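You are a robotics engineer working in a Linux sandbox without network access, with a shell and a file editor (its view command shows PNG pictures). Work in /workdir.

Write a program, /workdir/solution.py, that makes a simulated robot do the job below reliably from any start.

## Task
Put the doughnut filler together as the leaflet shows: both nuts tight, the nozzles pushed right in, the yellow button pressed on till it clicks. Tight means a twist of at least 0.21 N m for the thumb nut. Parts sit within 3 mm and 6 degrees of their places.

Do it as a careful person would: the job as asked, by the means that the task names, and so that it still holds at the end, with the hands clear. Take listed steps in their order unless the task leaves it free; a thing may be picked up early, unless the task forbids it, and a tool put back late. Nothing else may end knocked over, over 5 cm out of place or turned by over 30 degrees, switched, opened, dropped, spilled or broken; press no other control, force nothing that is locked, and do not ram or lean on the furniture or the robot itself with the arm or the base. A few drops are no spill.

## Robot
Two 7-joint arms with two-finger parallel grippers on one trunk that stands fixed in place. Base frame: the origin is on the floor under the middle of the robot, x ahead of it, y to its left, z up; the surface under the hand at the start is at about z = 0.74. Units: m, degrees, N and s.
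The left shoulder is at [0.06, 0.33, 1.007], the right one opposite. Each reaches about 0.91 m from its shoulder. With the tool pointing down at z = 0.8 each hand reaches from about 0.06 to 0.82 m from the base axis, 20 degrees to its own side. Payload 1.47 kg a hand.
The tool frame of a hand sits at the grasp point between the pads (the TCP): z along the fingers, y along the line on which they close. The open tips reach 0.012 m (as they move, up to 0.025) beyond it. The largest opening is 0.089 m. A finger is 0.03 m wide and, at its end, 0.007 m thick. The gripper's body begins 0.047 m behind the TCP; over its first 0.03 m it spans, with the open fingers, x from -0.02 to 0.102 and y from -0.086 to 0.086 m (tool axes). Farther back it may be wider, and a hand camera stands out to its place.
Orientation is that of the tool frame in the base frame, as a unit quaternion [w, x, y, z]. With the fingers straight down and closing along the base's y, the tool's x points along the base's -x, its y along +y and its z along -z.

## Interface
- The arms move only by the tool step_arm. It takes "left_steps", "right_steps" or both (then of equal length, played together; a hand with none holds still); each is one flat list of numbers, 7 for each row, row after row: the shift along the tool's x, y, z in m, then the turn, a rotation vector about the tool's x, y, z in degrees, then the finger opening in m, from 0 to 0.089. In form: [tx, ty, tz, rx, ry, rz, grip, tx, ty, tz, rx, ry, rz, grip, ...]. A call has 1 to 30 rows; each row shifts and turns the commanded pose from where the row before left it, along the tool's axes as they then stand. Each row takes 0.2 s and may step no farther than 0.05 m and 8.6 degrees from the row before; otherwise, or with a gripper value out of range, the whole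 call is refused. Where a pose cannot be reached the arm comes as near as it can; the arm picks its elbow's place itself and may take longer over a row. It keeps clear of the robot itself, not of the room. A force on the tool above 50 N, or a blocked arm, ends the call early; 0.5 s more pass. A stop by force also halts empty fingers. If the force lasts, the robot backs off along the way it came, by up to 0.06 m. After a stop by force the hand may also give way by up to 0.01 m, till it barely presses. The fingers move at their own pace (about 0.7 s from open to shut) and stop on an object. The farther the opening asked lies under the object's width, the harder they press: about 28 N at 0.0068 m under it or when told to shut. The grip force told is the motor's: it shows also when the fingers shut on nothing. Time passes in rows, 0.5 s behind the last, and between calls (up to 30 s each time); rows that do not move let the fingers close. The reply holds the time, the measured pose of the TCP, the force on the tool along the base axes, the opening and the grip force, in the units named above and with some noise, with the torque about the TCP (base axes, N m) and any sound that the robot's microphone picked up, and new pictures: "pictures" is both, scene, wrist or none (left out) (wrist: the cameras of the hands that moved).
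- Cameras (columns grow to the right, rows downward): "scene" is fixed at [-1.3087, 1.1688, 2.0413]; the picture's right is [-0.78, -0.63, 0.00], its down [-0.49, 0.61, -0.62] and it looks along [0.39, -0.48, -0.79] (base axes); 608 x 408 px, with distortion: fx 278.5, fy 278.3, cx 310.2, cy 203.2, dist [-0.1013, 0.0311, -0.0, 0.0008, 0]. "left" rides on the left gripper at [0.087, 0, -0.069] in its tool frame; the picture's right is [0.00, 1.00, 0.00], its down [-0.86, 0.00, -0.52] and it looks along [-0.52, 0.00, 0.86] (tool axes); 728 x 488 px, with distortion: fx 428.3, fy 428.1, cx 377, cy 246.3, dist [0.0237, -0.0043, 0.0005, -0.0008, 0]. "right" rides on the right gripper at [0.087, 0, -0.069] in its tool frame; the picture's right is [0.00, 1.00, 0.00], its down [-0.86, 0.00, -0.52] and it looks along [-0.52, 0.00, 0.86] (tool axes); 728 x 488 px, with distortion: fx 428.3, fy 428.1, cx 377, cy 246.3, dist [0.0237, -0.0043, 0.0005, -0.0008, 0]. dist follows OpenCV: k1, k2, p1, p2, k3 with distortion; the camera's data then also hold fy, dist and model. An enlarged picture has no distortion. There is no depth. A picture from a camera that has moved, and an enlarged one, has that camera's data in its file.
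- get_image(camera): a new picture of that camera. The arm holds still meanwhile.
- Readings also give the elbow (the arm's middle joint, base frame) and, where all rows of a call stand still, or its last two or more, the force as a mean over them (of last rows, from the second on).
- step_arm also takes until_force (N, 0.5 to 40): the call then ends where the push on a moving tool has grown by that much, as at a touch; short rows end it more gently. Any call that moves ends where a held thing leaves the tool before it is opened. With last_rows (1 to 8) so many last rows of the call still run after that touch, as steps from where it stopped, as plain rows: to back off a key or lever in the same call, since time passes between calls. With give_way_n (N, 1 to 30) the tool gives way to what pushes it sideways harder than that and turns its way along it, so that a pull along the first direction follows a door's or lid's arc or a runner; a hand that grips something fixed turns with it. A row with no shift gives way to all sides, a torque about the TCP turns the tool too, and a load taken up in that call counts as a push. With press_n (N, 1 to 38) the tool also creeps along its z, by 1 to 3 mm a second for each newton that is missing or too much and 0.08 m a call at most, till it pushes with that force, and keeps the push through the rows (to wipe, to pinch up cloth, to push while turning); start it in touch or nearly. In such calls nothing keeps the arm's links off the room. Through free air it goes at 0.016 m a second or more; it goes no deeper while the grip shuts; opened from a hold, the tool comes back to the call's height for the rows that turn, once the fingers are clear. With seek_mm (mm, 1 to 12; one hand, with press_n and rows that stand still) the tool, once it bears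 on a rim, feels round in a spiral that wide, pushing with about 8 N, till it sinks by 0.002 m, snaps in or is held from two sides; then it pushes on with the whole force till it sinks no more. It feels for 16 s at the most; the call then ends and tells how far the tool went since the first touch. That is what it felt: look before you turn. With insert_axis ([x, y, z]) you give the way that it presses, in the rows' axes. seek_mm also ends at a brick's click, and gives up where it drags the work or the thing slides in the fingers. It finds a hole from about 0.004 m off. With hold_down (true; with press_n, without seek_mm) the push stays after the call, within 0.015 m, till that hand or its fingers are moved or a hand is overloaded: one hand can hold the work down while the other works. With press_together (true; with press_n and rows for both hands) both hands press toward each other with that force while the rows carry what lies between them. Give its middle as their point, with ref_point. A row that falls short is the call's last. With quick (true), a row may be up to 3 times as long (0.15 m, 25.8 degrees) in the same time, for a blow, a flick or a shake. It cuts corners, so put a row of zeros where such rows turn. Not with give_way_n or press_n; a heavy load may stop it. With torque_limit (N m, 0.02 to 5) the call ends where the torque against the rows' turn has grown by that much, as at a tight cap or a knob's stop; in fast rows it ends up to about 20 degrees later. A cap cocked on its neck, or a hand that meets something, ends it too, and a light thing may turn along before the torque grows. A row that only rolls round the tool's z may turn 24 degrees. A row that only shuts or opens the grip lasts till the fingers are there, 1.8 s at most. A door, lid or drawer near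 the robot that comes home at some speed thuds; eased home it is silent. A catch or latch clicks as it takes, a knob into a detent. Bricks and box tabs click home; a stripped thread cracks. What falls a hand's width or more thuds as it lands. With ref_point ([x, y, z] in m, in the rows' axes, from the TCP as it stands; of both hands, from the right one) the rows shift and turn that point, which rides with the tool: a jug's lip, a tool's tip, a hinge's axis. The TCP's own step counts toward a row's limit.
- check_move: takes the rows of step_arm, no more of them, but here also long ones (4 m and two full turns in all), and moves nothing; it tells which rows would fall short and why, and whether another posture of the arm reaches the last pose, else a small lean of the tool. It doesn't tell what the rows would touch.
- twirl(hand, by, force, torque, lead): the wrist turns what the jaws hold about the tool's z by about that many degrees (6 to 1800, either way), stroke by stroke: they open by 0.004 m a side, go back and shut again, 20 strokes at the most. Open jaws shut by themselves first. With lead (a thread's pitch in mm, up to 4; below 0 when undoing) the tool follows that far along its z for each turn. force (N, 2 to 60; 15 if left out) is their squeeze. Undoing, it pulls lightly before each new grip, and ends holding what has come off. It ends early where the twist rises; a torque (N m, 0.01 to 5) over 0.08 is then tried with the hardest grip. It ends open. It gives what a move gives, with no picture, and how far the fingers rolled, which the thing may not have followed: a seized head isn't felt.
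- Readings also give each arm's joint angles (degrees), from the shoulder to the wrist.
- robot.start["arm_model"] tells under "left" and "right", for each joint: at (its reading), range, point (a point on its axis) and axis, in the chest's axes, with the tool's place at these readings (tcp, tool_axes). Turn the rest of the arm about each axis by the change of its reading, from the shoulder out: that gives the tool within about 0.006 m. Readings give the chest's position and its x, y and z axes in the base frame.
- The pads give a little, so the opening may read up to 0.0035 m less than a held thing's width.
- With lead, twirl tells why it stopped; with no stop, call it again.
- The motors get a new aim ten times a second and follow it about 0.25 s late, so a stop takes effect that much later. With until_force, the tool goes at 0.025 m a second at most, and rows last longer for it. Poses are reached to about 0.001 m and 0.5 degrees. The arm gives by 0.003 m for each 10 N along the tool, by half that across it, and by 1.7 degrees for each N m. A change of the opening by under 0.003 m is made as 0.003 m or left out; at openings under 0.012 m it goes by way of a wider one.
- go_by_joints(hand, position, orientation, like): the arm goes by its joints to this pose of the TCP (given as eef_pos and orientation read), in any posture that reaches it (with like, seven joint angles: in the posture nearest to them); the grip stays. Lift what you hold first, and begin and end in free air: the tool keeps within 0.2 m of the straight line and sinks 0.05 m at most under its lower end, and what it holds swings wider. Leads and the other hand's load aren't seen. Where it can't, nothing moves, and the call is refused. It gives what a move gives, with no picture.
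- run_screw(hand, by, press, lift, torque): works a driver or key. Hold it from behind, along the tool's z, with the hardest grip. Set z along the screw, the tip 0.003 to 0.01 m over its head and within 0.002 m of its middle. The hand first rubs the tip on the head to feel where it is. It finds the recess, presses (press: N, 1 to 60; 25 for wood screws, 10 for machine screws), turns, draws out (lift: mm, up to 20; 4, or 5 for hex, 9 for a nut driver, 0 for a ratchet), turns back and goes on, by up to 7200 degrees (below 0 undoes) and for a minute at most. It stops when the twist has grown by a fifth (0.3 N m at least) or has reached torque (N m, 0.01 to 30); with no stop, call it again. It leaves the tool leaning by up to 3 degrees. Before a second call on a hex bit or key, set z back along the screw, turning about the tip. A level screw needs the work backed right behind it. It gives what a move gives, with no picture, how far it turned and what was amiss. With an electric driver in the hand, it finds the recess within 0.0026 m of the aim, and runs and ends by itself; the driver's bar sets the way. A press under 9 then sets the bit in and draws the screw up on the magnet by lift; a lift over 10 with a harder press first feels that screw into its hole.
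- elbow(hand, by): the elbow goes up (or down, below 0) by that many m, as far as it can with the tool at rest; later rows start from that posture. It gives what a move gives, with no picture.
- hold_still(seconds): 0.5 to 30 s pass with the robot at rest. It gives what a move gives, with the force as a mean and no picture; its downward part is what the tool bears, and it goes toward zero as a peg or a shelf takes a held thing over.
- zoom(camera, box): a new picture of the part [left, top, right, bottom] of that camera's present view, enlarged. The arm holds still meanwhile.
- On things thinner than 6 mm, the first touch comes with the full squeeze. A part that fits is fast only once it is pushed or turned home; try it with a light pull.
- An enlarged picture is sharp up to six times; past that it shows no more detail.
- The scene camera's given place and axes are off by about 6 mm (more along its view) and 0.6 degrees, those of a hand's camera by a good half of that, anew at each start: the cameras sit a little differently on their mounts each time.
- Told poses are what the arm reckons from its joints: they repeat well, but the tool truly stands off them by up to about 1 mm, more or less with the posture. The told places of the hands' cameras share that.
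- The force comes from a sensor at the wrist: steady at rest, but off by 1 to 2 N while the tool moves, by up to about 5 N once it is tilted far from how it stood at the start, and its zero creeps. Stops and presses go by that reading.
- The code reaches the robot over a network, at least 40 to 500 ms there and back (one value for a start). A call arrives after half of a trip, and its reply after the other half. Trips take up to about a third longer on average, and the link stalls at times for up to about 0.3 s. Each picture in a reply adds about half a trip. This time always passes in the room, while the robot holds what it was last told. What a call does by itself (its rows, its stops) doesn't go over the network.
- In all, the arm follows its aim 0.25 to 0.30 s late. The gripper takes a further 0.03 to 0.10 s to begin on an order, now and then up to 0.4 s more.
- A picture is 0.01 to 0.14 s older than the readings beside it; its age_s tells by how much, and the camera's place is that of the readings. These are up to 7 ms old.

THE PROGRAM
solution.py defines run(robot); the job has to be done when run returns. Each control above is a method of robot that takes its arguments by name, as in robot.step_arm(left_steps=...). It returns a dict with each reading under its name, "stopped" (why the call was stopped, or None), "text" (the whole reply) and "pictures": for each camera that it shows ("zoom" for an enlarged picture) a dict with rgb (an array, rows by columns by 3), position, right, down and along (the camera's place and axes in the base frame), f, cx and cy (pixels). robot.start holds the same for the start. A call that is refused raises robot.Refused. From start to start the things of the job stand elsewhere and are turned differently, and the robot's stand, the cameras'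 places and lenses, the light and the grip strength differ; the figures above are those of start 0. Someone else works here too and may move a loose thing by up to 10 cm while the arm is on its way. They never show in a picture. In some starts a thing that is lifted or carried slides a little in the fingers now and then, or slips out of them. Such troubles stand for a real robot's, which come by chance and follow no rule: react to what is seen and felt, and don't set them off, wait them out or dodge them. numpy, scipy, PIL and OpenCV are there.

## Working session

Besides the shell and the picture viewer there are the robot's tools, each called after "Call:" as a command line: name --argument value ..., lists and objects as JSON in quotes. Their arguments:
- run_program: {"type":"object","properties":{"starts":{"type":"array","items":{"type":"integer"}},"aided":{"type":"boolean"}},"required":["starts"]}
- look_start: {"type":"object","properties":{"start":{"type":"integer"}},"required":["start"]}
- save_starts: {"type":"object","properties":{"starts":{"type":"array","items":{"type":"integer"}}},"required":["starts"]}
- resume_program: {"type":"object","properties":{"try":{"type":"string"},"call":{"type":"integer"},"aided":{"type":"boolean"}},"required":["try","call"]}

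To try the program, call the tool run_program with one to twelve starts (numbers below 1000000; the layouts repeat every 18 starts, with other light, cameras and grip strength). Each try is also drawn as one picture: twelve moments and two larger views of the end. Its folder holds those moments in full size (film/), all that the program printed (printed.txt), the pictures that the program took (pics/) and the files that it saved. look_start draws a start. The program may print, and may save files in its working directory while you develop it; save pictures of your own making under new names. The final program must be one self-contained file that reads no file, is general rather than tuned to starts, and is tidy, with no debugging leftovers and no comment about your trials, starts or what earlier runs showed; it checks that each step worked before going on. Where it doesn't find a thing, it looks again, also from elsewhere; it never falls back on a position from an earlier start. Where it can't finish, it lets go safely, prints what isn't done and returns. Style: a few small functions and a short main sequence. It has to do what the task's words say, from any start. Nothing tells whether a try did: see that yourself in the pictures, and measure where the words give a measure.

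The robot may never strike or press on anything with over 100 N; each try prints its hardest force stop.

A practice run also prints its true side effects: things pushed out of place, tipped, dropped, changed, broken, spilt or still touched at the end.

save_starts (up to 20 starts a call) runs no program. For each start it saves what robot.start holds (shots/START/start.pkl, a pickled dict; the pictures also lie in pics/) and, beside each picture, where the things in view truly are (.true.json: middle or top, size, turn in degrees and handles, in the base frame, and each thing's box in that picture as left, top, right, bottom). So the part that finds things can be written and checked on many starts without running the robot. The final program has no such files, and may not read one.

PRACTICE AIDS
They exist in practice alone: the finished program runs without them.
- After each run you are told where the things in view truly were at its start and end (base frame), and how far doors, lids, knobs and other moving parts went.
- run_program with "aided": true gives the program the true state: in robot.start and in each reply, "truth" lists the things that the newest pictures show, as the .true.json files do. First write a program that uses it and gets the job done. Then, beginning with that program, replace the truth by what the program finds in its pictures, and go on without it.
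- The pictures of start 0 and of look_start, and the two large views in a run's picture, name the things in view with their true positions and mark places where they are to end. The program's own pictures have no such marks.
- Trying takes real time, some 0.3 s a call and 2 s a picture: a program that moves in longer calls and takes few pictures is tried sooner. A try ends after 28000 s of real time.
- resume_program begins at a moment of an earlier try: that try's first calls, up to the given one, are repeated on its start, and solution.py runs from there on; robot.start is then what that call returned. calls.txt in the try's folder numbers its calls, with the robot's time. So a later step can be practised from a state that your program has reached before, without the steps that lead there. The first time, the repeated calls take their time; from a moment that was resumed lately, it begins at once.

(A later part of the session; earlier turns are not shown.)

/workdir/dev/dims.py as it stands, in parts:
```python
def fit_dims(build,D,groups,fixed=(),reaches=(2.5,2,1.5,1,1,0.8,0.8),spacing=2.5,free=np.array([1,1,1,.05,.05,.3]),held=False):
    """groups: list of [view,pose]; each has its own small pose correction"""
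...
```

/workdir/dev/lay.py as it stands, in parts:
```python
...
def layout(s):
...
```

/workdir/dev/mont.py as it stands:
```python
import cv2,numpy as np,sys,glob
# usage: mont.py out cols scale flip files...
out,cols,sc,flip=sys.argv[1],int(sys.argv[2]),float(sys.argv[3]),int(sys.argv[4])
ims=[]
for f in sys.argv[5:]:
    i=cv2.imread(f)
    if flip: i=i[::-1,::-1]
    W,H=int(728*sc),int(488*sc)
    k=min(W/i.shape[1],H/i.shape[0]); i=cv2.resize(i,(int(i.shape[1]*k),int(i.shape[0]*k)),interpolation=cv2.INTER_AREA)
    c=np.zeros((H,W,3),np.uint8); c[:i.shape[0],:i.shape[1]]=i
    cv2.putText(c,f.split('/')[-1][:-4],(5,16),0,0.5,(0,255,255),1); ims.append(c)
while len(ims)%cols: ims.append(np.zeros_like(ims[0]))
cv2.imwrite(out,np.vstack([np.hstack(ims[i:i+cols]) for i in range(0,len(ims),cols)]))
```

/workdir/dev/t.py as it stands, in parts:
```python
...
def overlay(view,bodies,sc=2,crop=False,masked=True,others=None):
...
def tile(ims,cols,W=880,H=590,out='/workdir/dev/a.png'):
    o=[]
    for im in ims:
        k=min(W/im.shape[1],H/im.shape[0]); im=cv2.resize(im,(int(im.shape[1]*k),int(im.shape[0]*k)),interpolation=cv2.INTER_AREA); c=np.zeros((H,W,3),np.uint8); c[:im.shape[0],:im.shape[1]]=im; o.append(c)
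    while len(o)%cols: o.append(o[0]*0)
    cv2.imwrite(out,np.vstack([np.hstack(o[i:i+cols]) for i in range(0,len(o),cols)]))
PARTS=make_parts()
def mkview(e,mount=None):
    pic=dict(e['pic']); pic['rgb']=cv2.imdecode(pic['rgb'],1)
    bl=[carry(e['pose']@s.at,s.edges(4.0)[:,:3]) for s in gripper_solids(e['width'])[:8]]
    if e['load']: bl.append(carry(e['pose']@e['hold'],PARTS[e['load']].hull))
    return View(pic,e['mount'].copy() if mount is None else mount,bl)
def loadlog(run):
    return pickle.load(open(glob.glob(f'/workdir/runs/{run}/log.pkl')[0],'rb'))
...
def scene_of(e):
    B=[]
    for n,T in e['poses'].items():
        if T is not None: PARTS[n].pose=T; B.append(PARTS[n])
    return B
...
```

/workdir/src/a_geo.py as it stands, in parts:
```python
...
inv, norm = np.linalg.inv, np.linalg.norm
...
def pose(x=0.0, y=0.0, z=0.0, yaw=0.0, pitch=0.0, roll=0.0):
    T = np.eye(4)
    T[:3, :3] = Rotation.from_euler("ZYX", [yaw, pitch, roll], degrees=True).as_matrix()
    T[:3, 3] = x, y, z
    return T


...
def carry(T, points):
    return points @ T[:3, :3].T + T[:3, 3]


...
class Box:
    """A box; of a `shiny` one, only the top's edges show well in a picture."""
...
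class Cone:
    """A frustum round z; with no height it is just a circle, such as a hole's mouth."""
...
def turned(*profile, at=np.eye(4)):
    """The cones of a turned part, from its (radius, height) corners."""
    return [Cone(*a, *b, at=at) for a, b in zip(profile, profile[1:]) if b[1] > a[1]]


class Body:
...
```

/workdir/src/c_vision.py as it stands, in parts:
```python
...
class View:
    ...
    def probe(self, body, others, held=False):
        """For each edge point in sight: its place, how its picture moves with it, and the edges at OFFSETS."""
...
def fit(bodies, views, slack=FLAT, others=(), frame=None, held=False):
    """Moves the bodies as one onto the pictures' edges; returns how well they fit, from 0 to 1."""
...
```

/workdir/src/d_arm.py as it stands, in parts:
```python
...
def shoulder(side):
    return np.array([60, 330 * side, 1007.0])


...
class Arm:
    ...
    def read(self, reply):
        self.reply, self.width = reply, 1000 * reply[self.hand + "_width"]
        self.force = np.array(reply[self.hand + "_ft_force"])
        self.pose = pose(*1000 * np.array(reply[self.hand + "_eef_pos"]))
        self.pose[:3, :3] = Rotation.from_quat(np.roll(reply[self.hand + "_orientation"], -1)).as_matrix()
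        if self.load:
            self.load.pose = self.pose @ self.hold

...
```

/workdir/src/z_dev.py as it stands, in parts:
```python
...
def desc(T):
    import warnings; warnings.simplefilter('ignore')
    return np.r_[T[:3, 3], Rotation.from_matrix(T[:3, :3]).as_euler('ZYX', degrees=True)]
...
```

View /workdir/dev/a.png

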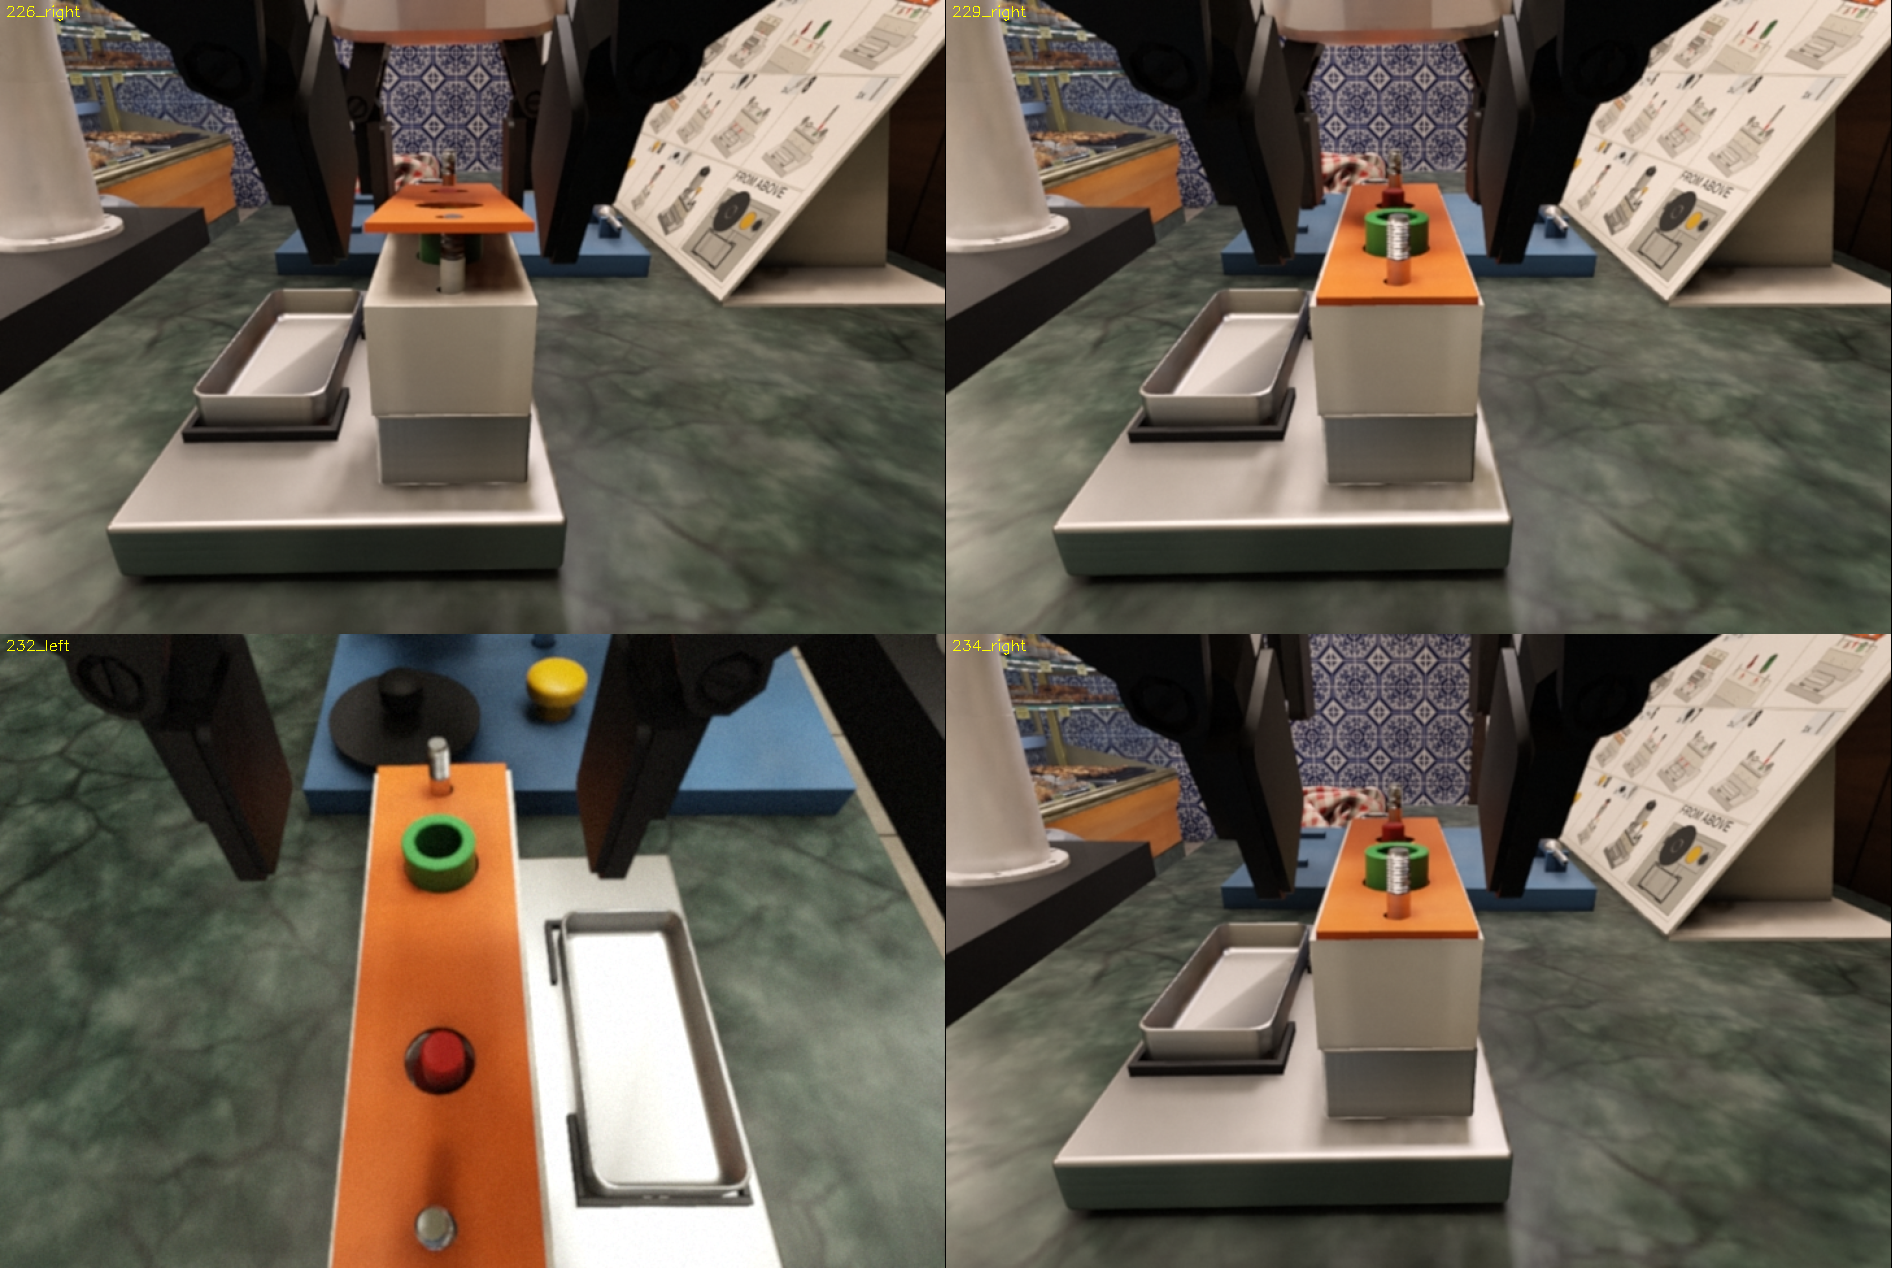

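```bash
cd /workdir && ls -l --time-style=full-iso runs/010_*/ | awk '{print $7,$9}' | grep -v '^00:00' | grep -v '^ *$' | tr '\n' ';'
```

```text
03:29:26.884902464 film;03:29:15.308902040 log.pkl;03:29:06.662767083 pics;03:29:15.300902040 printed.txt;03:26:20.418684972 solution.py;03:29:00.720901507 film;03:28:49.404901094 log.pkl;03:28:40.311318773 pics;03:28:49.380901093 printed.txt;03:26:19.780895625 solution.py;03:29:08.792901802 film;03:28:57.854134638 log.pkl;03:28:48.919078350 pics;03:28:57.848901402 printed.txt;03:26:20.046043834 solution.py;03:29:07.784901765 film;03:28:56.834435269 log.pkl;03:28:47.380039822 pics;03:28:56.828901365 printed.txt;03:26:20.754780462 solution.py;
```

```bash
cd /workdir && cat > dev/t6.py <<'EOF'
exec(open('/workdir/dev/t.py').read()); exec(open('/workdir/dev/dims.py').read())
L=loadlog('013_start13')
def bld(h):
    def build(D):
        return [Box(D['L'],D['W'],0,h)]+[Cone(r,h,at=pose(x)) for x,r in ((-78,D['rs']),(D['vx'],D['rv']),(D['sx'],D['rl']),(78,D['rs']))]
    return build
D=dict(L=184,W=56,rs=4.6,rv=10.5,rl=13.4,vx=-34,sx=40)
fr=np.array([1,1,1,.3,.3,.3])
print('block'); fit_dims(bld(42),D,[[mkview(L[i]),L[8]['poses']['block'] if 0 else L[7]['poses']['block']] for i in (5,6,7)],spacing=1,free=fr)
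fit_dims(bld(42),D,[[mkview(L[i]),L[14]['poses']['block']] for i in (12,13)],spacing=1,free=fr)
print('gasket'); D['W']=52
fit_dims(bld(3),D,[[mkview(L[19]),L[19]['poses']['gasket']]],spacing=1,free=fr)
fit_dims(bld(3),D,[[mkview(L[i]),L[i]['pose']@L[i]['hold']] for i in (20,21)],spacing=1,free=fr,held=True)
print('plate'); D['W']=56; D['rv']=17.5
def build(D): return [Box(D['L'],D['W'],0,8)]+[Cone(r,8,at=pose(x)) for x,r in ((-78,D['rs']),(D['sx'],D['rl']),(78,D['rs']))]+[Cone(D['rv'],8,D['rv'],D['ch'],pose(D['vx'])),Cone(D['ri'],D['ch'],at=pose(D['vx']))]
fit_dims(build,dict(D,ch=24,ri=13.5),[[mkview(L[i]),L[i]['poses']['plate']] for i in (4,5,6,7,19)],spacing=1,free=fr)
print('sleeve')
fit_dims(lambda D:turned((D['r'],0),(D['r'],D['h']))+[Cone(D['ri'],D['h'])],dict(r=12.7,h=32,ri=8.2),[[mkview(L[i]),L[i]['poses']['sleeve']] for i in (11,15)],spacing=1,free=fr*[1,1,.3,0.01,0.01,0.01])
print('valve')
fit_dims(lambda D:turned((D['r'],D['z0']),(D['r'],D['a']),(D['s'],D['b']),(D['s'],D['h'])),dict(r=9.7,z0=1,a=8,b=10,s=6,h=26.5),[[mkview(L[i]),L[i]['poses']['valve']] for i in (11,15)],spacing=1,free=fr*[1,1,.3,0.01,0.01,0.01])
EOF
python3 dev/t6.py
```

```text
block
{'L': 184.14, 'W': 56.27, 'rs': 4.47, 'rv': 10.37, 'rl': 13.38, 'vx': -34.02, 'sx': 39.86} 0.92
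{'L': 183.64, 'W': 55.86, 'rs': 4.96, 'rv': 10.43, 'rl': 13.46, 'vx': -33.79, 'sx': 40.08} 0.828
gasket
{'L': 184.63, 'W': 52.31, 'rs': 4.45, 'rv': 10.22, 'rl': 13.36, 'vx': -33.93, 'sx': 39.98} 0.959
{'L': 184.0, 'W': 52.01, 'rs': 4.51, 'rv': 9.75, 'rl': 13.44, 'vx': -34.84, 'sx': 39.9} 0.774
plate
{'L': 184.68, 'W': 56.65, 'rs': 4.41, 'rv': 18.47, 'rl': 13.39, 'vx': -34.07, 'sx': 40.02, 'ch': 23.37, 'ri': 13.41} 0.839
sleeve
{'r': 12.6, 'h': 31.38, 'ri': 8.17} 0.758
valve
{'r': 9.82, 'z0': 2.39, 'a': 7.99, 'b': 10.12, 's': 5.9, 'h': 25.91} 0.894
```

```bash
cd /workdir && python3 - <<'EOF'
import sys; sys.argv=['x']
src=open('dev/lay.py').read().split("if __name__")[0]; exec(src)
for s in range(18):
    b,th=layout(s); L,R=b.boards[0].pose,b.boards[1].pose; B=b.parts['base'].pose
    M=L.copy(); M[:3,3]=(L+R)[:3,3]/2
    c=carry(inv(M)@B,np.array([[x,y,0] for x in(-110,110) for y in(-80,80)]))
    studs=carry(B,np.array([[-78,40,0],[78,40,0]]))
    d=lambda p,sd: int(norm((p-shoulder(sd))[:2]))
    print(s,'Lb',desc(L)[[0,1,3]].round(),'R in L',desc(inv(L)@R)[[0,1,3]].round(),'base in M',desc(inv(M)@B)[[0,1,3]].round(),'x',c[:,0].min().round(),c[:,0].max().round(),'ymin',c[:,1].min().round(),
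      'studs L',[d(p,1) for p in studs],'R',[d(p,-1) for p in studs],'nuts L',[d(b.parts[n].pose[:3,3],1) for n in('nut 1','nut 2')],'R',[d(b.parts[n].pose[:3,3],-1) for n in('nut 1','nut 2')], 'leaf',desc(inv(L)@pose(*1000*np.array(th['leaflet']['centre']),th['leaflet']['yaw']))[:4].round() if 'leaflet' in th else None)
print([ (t['name'],t['size']) for t in th.values() if 'leaf' in t['name']])
EOF
python3 dev/mont.py dev/a.png 2 1.3 1 shots/{5,7,8,10}/pics/000_left.png
```

```text
0 Lb [440. 262. -92.] R in L [600. -20.  -2.] base in M [ -4. -35. -50.] x -136.0 128.0 ymin -170.0 studs L [536, 527] R [517, 361] nuts L [645, 710] R [307, 290] leaf None
1 Lb [437. -15. -85.] R in L [561. -43. -17.] base in M [-13. -63. -96.] x -104.0 78.0 ymin -181.0 studs L [768, 699] R [393, 237] nuts L [882, 944] R [382, 403] leaf None
2 Lb [412. 280. -89.] R in L [596. -31.  -3.] base in M [  4.   8. -19.] x -126.0 134.0 ymin -103.0 studs L [504, 569] R [553, 426] nuts L [623, 689] R [303, 283] leaf [ 63. 324. 133.   5.]
3 Lb [593. 119. -84.] R in L [522. -66.  -4.] base in M [-18.  11. -95.] x -108.0 71.0 ymin -106.0 studs L [789, 676] R [637, 487] nuts L [801, 864] R [469, 476] leaf None
4 Lb [658. 717. -94.] R in L [588.  17.  -5.] base in M [-10. -41. 109.] x -121.0 102.0 ymin -171.0 studs L [476, 632] R [909, 1026] nuts L [548, 555] R [774, 714] leaf None
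5 Lb [688. 365. -93.] R in L [601.  24.   2.] base in M [-12.  10. -11.] x -135.0 111.0 ymin -89.0 studs L [717, 737] R [838, 729] nuts L [743, 792] R [600, 580] leaf None
6 Lb [479. 204. -79.] R in L [ 580. -149.  -17.] base in M [-31. -66. -96.] x -122.0 61.0 ymin -184.0 studs L [602, 521] R [465, 328] nuts L [716, 779] R [344, 337] leaf None
7 Lb [708. 363. -89.] R in L [597. -28.   3.] base in M [  2. -11. -30.] x -133.0 137.0 ymin -135.0 studs L [734, 719] R [827, 695] nuts L [747, 801] R [601, 588] leaf None
8 Lb [692. 368. -90.] R in L [580.  -0.   0.] base in M [-13. -48.  42.] x -148.0 122.0 ymin -181.0 studs L [582, 718] R [755, 771] nuts L [736, 785] R [618, 597] leaf None
9 Lb [574. 570. -91.] R in L [616.  14.   0.] base in M [-25. -40. -64.] x -146.0 95.0 ymin -174.0 studs L [565, 436] R [833, 692] nuts L [548, 590] R [600, 555] leaf None
10 Lb [664. 278. -91.] R in L [591.  35.  14.] base in M [ -8. -41.  12.] x -132.0 116.0 ymin -142.0 studs L [652, 750] R [724, 678] nuts L [797, 862] R [567, 577] leaf None
11 Lb [477. 256. -84.] R in L [552. -92. -13.] base in M [-31. -59.  87.] x -117.0 55.0 ymin -173.0 studs L [391, 503] R [449, 559] nuts L [639, 698] R [366, 339] leaf None
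12 Lb [609. 368. -89.] R in L [623. -23.  -5.] base in M [-21. -56. -26.] x -155.0 113.0 ymin -176.0 studs L [591, 597] R [721, 584] nuts L [697, 748] R [521, 497] leaf None
13 Lb [500. 330. -91.] R in L [629. -73.   0.] base in M [23. -7.  2.] x -90.0 135.0 ymin -90.0 studs L [500, 598] R [588, 497] nuts L [618, 683] R [331, 310] leaf None
14 Lb [564. 315. -93.] R in L [576.   5.   4.] base in M [ 3. -6. 64.] x -118.0 123.0 ymin -140.0 studs L [494, 650] R [610, 672] nuts L [658, 718] R [455, 436] leaf None
15 Lb [584. 259. -82.] R in L [ 570. -100.   -8.] base in M [  3. -16. -62.] x -119.0 125.0 ymin -151.0 studs L [682, 638] R [660, 506] nuts L [720, 780] R [464, 454] leaf None
16 Lb [543. 662. -91.] R in L [615. -46.   6.] base in M [-24.  14. 131.] x -157.0 108.0 ymin -121.0 studs L [384, 519] R [788, 936] nuts L [417, 462] R [592, 540] leaf None
17 Lb [546. 419. -89.] R in L [598. -24.   0.] base in M [-50.  -9.  86.] x -137.0 38.0 ymin -124.0 studs L [411, 564] R [671, 767] nuts L [595, 651] R [484, 453] leaf None
[]
```

View /workdir/dev/a.png

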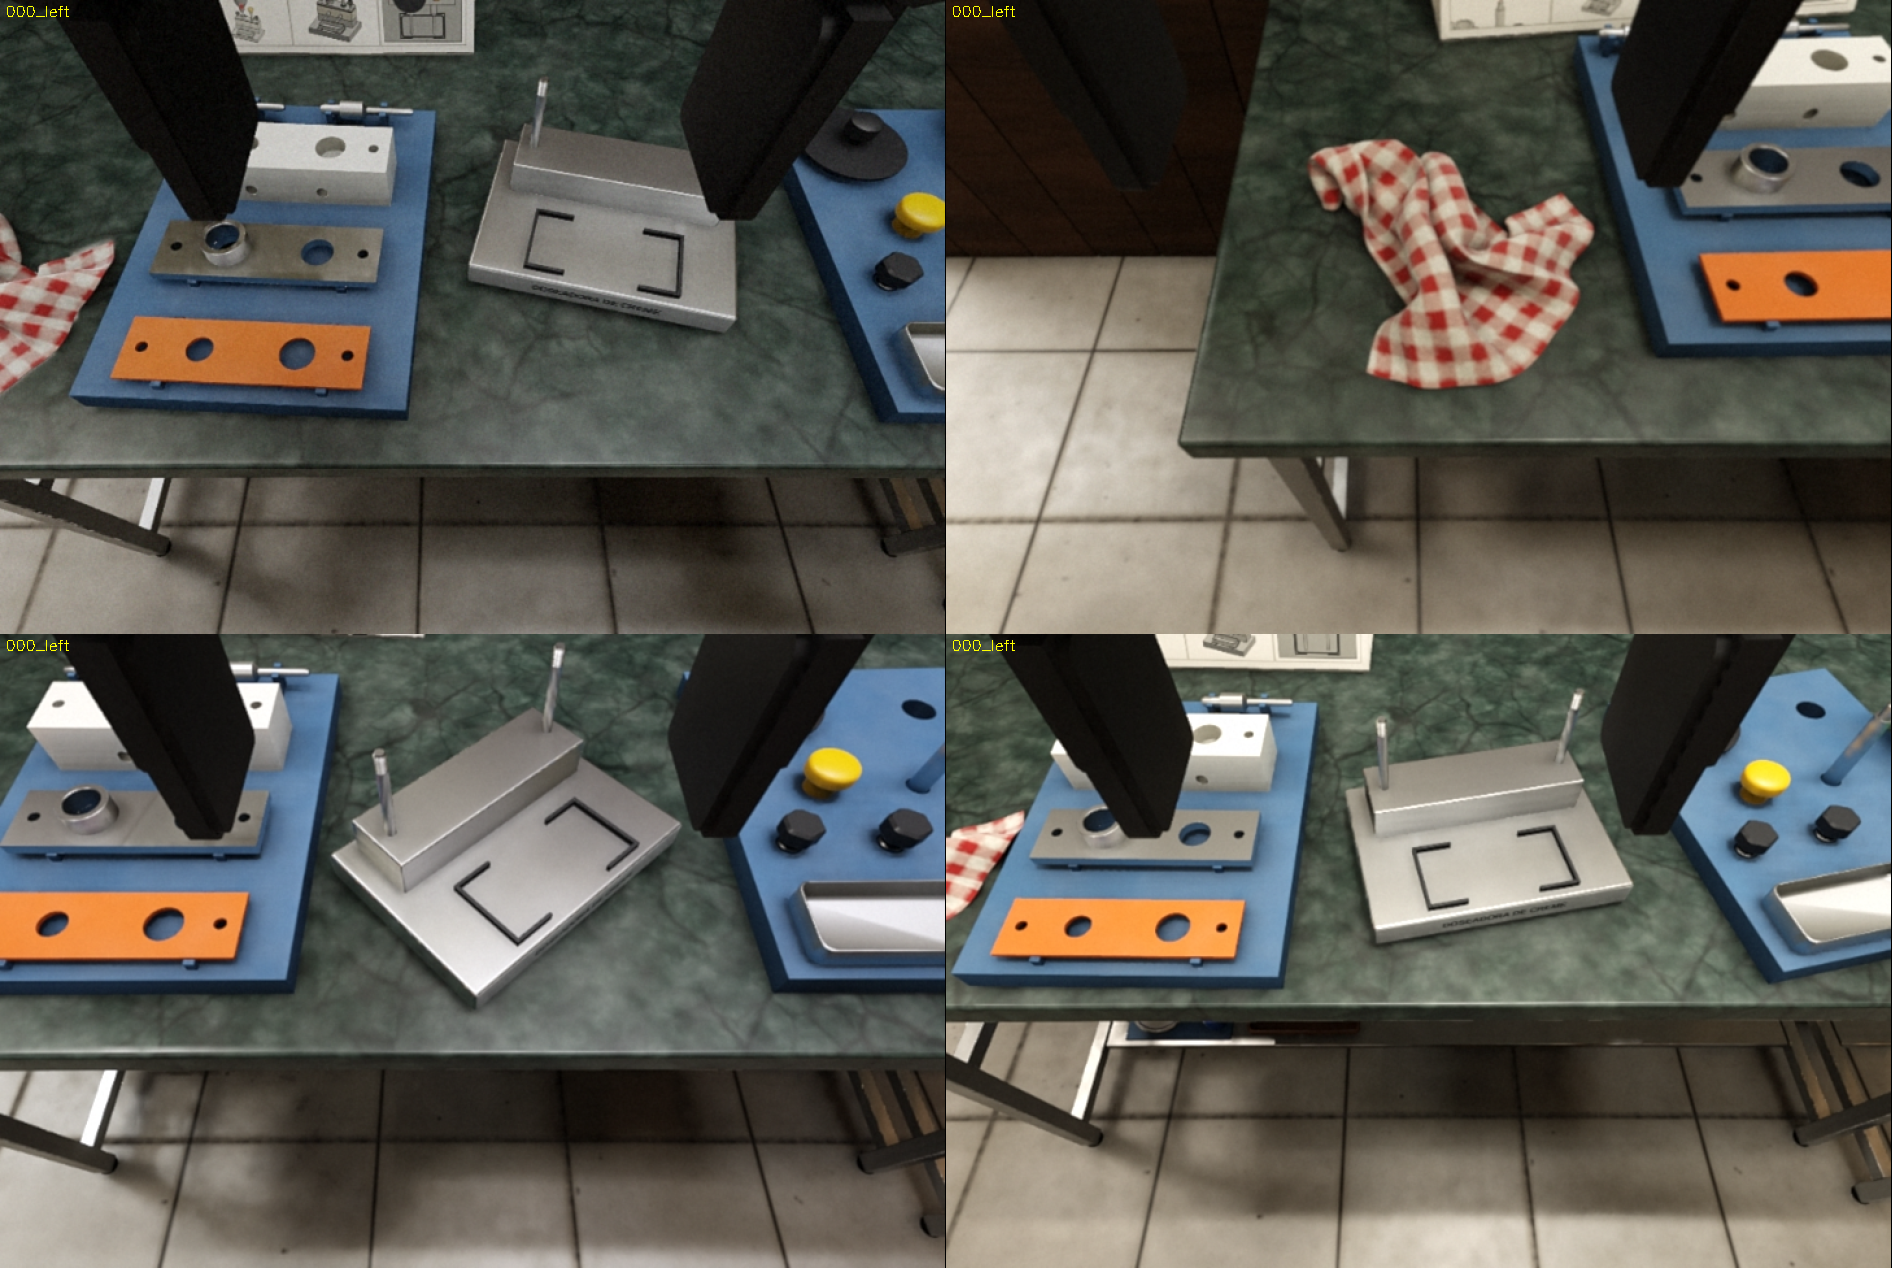

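```bash
cd /workdir && cat > dev/t7.py <<'EOF'
exec(open('/workdir/dev/t.py').read())
B0=pose(449.3,-5.8,740,-88.93)
studs=Body([s for x in(-78,78) for s in turned((4,113),(4,126.3),(3.3,127),at=pose(x,40))],spacing=1)
ims=[]
for run,idx in (('012_start13',range(8)),('013_start13',(1,3,8,9,10,12,13,14,16,17,18,20))):
    L=loadlog(run)
    for i in idx:
        v=mkview(L[i]); scene_of(L[i]); M=[PARTS[n] for n in L[i]['machine'] if n!='base']
        b=PARTS['base']; b.pose=B0.copy(); q=fit([b],[v],np.array([2,2,.5,0,0,1]),M); r=desc(inv(B0)@b.pose)[:4]
        studs.pose=B0.copy(); n=len(v.probe(studs,M)[0]); q2=fit([studs],[v],np.array([1,1,.1,0,0,.3]),M)
        print(run[:3],i,L[i]['hand'],'base %.2f'%q,r,'studs %d %.2f'%(n,q2),desc(inv(B0)@studs.pose)[:4])
        if run[2]=='3' and n>20 or i in(0,2):
            one=Body(studs.solids[:2],studs.pose,1)
            if len(v.probe(one,M)[0])<20: one=Body(studs.solids[2:],studs.pose,1)
            ims.append(overlay(v,[one],6,True,others=M))
tile(ims,6,320,400)
EOF
python3 dev/t7.py
```

```text
012 0 left base 0.62 [ 0.05 -0.16 -0.01  0.05] studs 110 0.39 [-0.07 -0.16 -0.01 -0.02]
012 1 left base 0.61 [ 0.13 -0.34 -0.31 -0.02] studs 0 0.00 [ 0.  0.  0. -0.]
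012 2 left base 0.65 [ 0.32 -0.27  0.14  0.02] studs 142 0.41 [ 0.15 -0.15 -0.01  0.02]
012 3 left base 0.74 [ 0.08 -0.41  0.3   0.07] studs 143 0.47 [ 0.84  0.01 -0.    0.14]
012 4 left base 0.57 [-0.54 -0.16  0.33  0.24] studs 27 0.43 [ 2.01 -0.22  0.02 -0.03]
012 5 left base 0.58 [-0.52 -0.33  0.08 -0.09] studs 156 0.40 [-0.23  0.39  0.15 -0.24]
012 6 left base 0.71 [-0.72 -0.17 -0.6  -0.01] studs 26 0.35 [ 0.83  1.39  0.   -0.17]
012 7 left base 0.74 [-0.01 -0.32  0.09 -0.02] studs 138 0.55 [-0.43 -0.17  0.02 -0.  ]
013 1 left base 0.71 [ 0.04  0.79 -0.22 -0.12] studs 79 0.44 [ 0.09  1.08 -0.   -0.13]
013 3 left base 0.58 [ 0.11  0.7   0.26 -0.07] studs 0 0.00 [ 0.  0.  0. -0.]
013 8 left base 0.50 [0.39 0.87 0.07 0.09] studs 110 0.49 [ 0.25  0.77 -0.   -0.09]
013 9 left base 0.87 [ 0.37  0.75 -0.32 -0.29] studs 0 0.00 [ 0.  0.  0. -0.]
013 10 left base 0.63 [ 0.32  0.8  -0.39 -0.14] studs 87 0.56 [ 0.59  0.89 -0.01 -0.11]
013 12 right base 0.71 [ 1.64  0.18 -0.3  -0.15] studs 148 0.51 [ 1.01  0.51 -0.05  0.1 ]
013 13 right base 0.59 [ 1.44  1.16 -0.12  0.34] studs 116 0.41 [0.38 0.42 0.   0.05]
013 14 right base 0.76 [ 0.8   0.74 -1.03  0.16] studs 62 0.49 [ 0.49  0.51 -0.    0.06]
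013 16 right base 0.71 [ 1.1   0.   -0.65  0.  ] studs 194 0.52 [ 0.85  0.59 -0.02 -0.05]
013 17 right base 0.70 [ 0.41 -0.11 -0.89  0.  ] studs 69 0.52 [ 0.32  0.18 -0.   -0.13]
013 18 right base 0.67 [ 0.92 -0.16 -0.74 -0.02] studs 110 0.40 [ 0.92  0.67 -0.03 -0.08]
013 20 left base 0.62 [ 0.26  0.85  0.11 -0.19] studs 182 0.42 [0.94 0.11 0.07 0.43]
```

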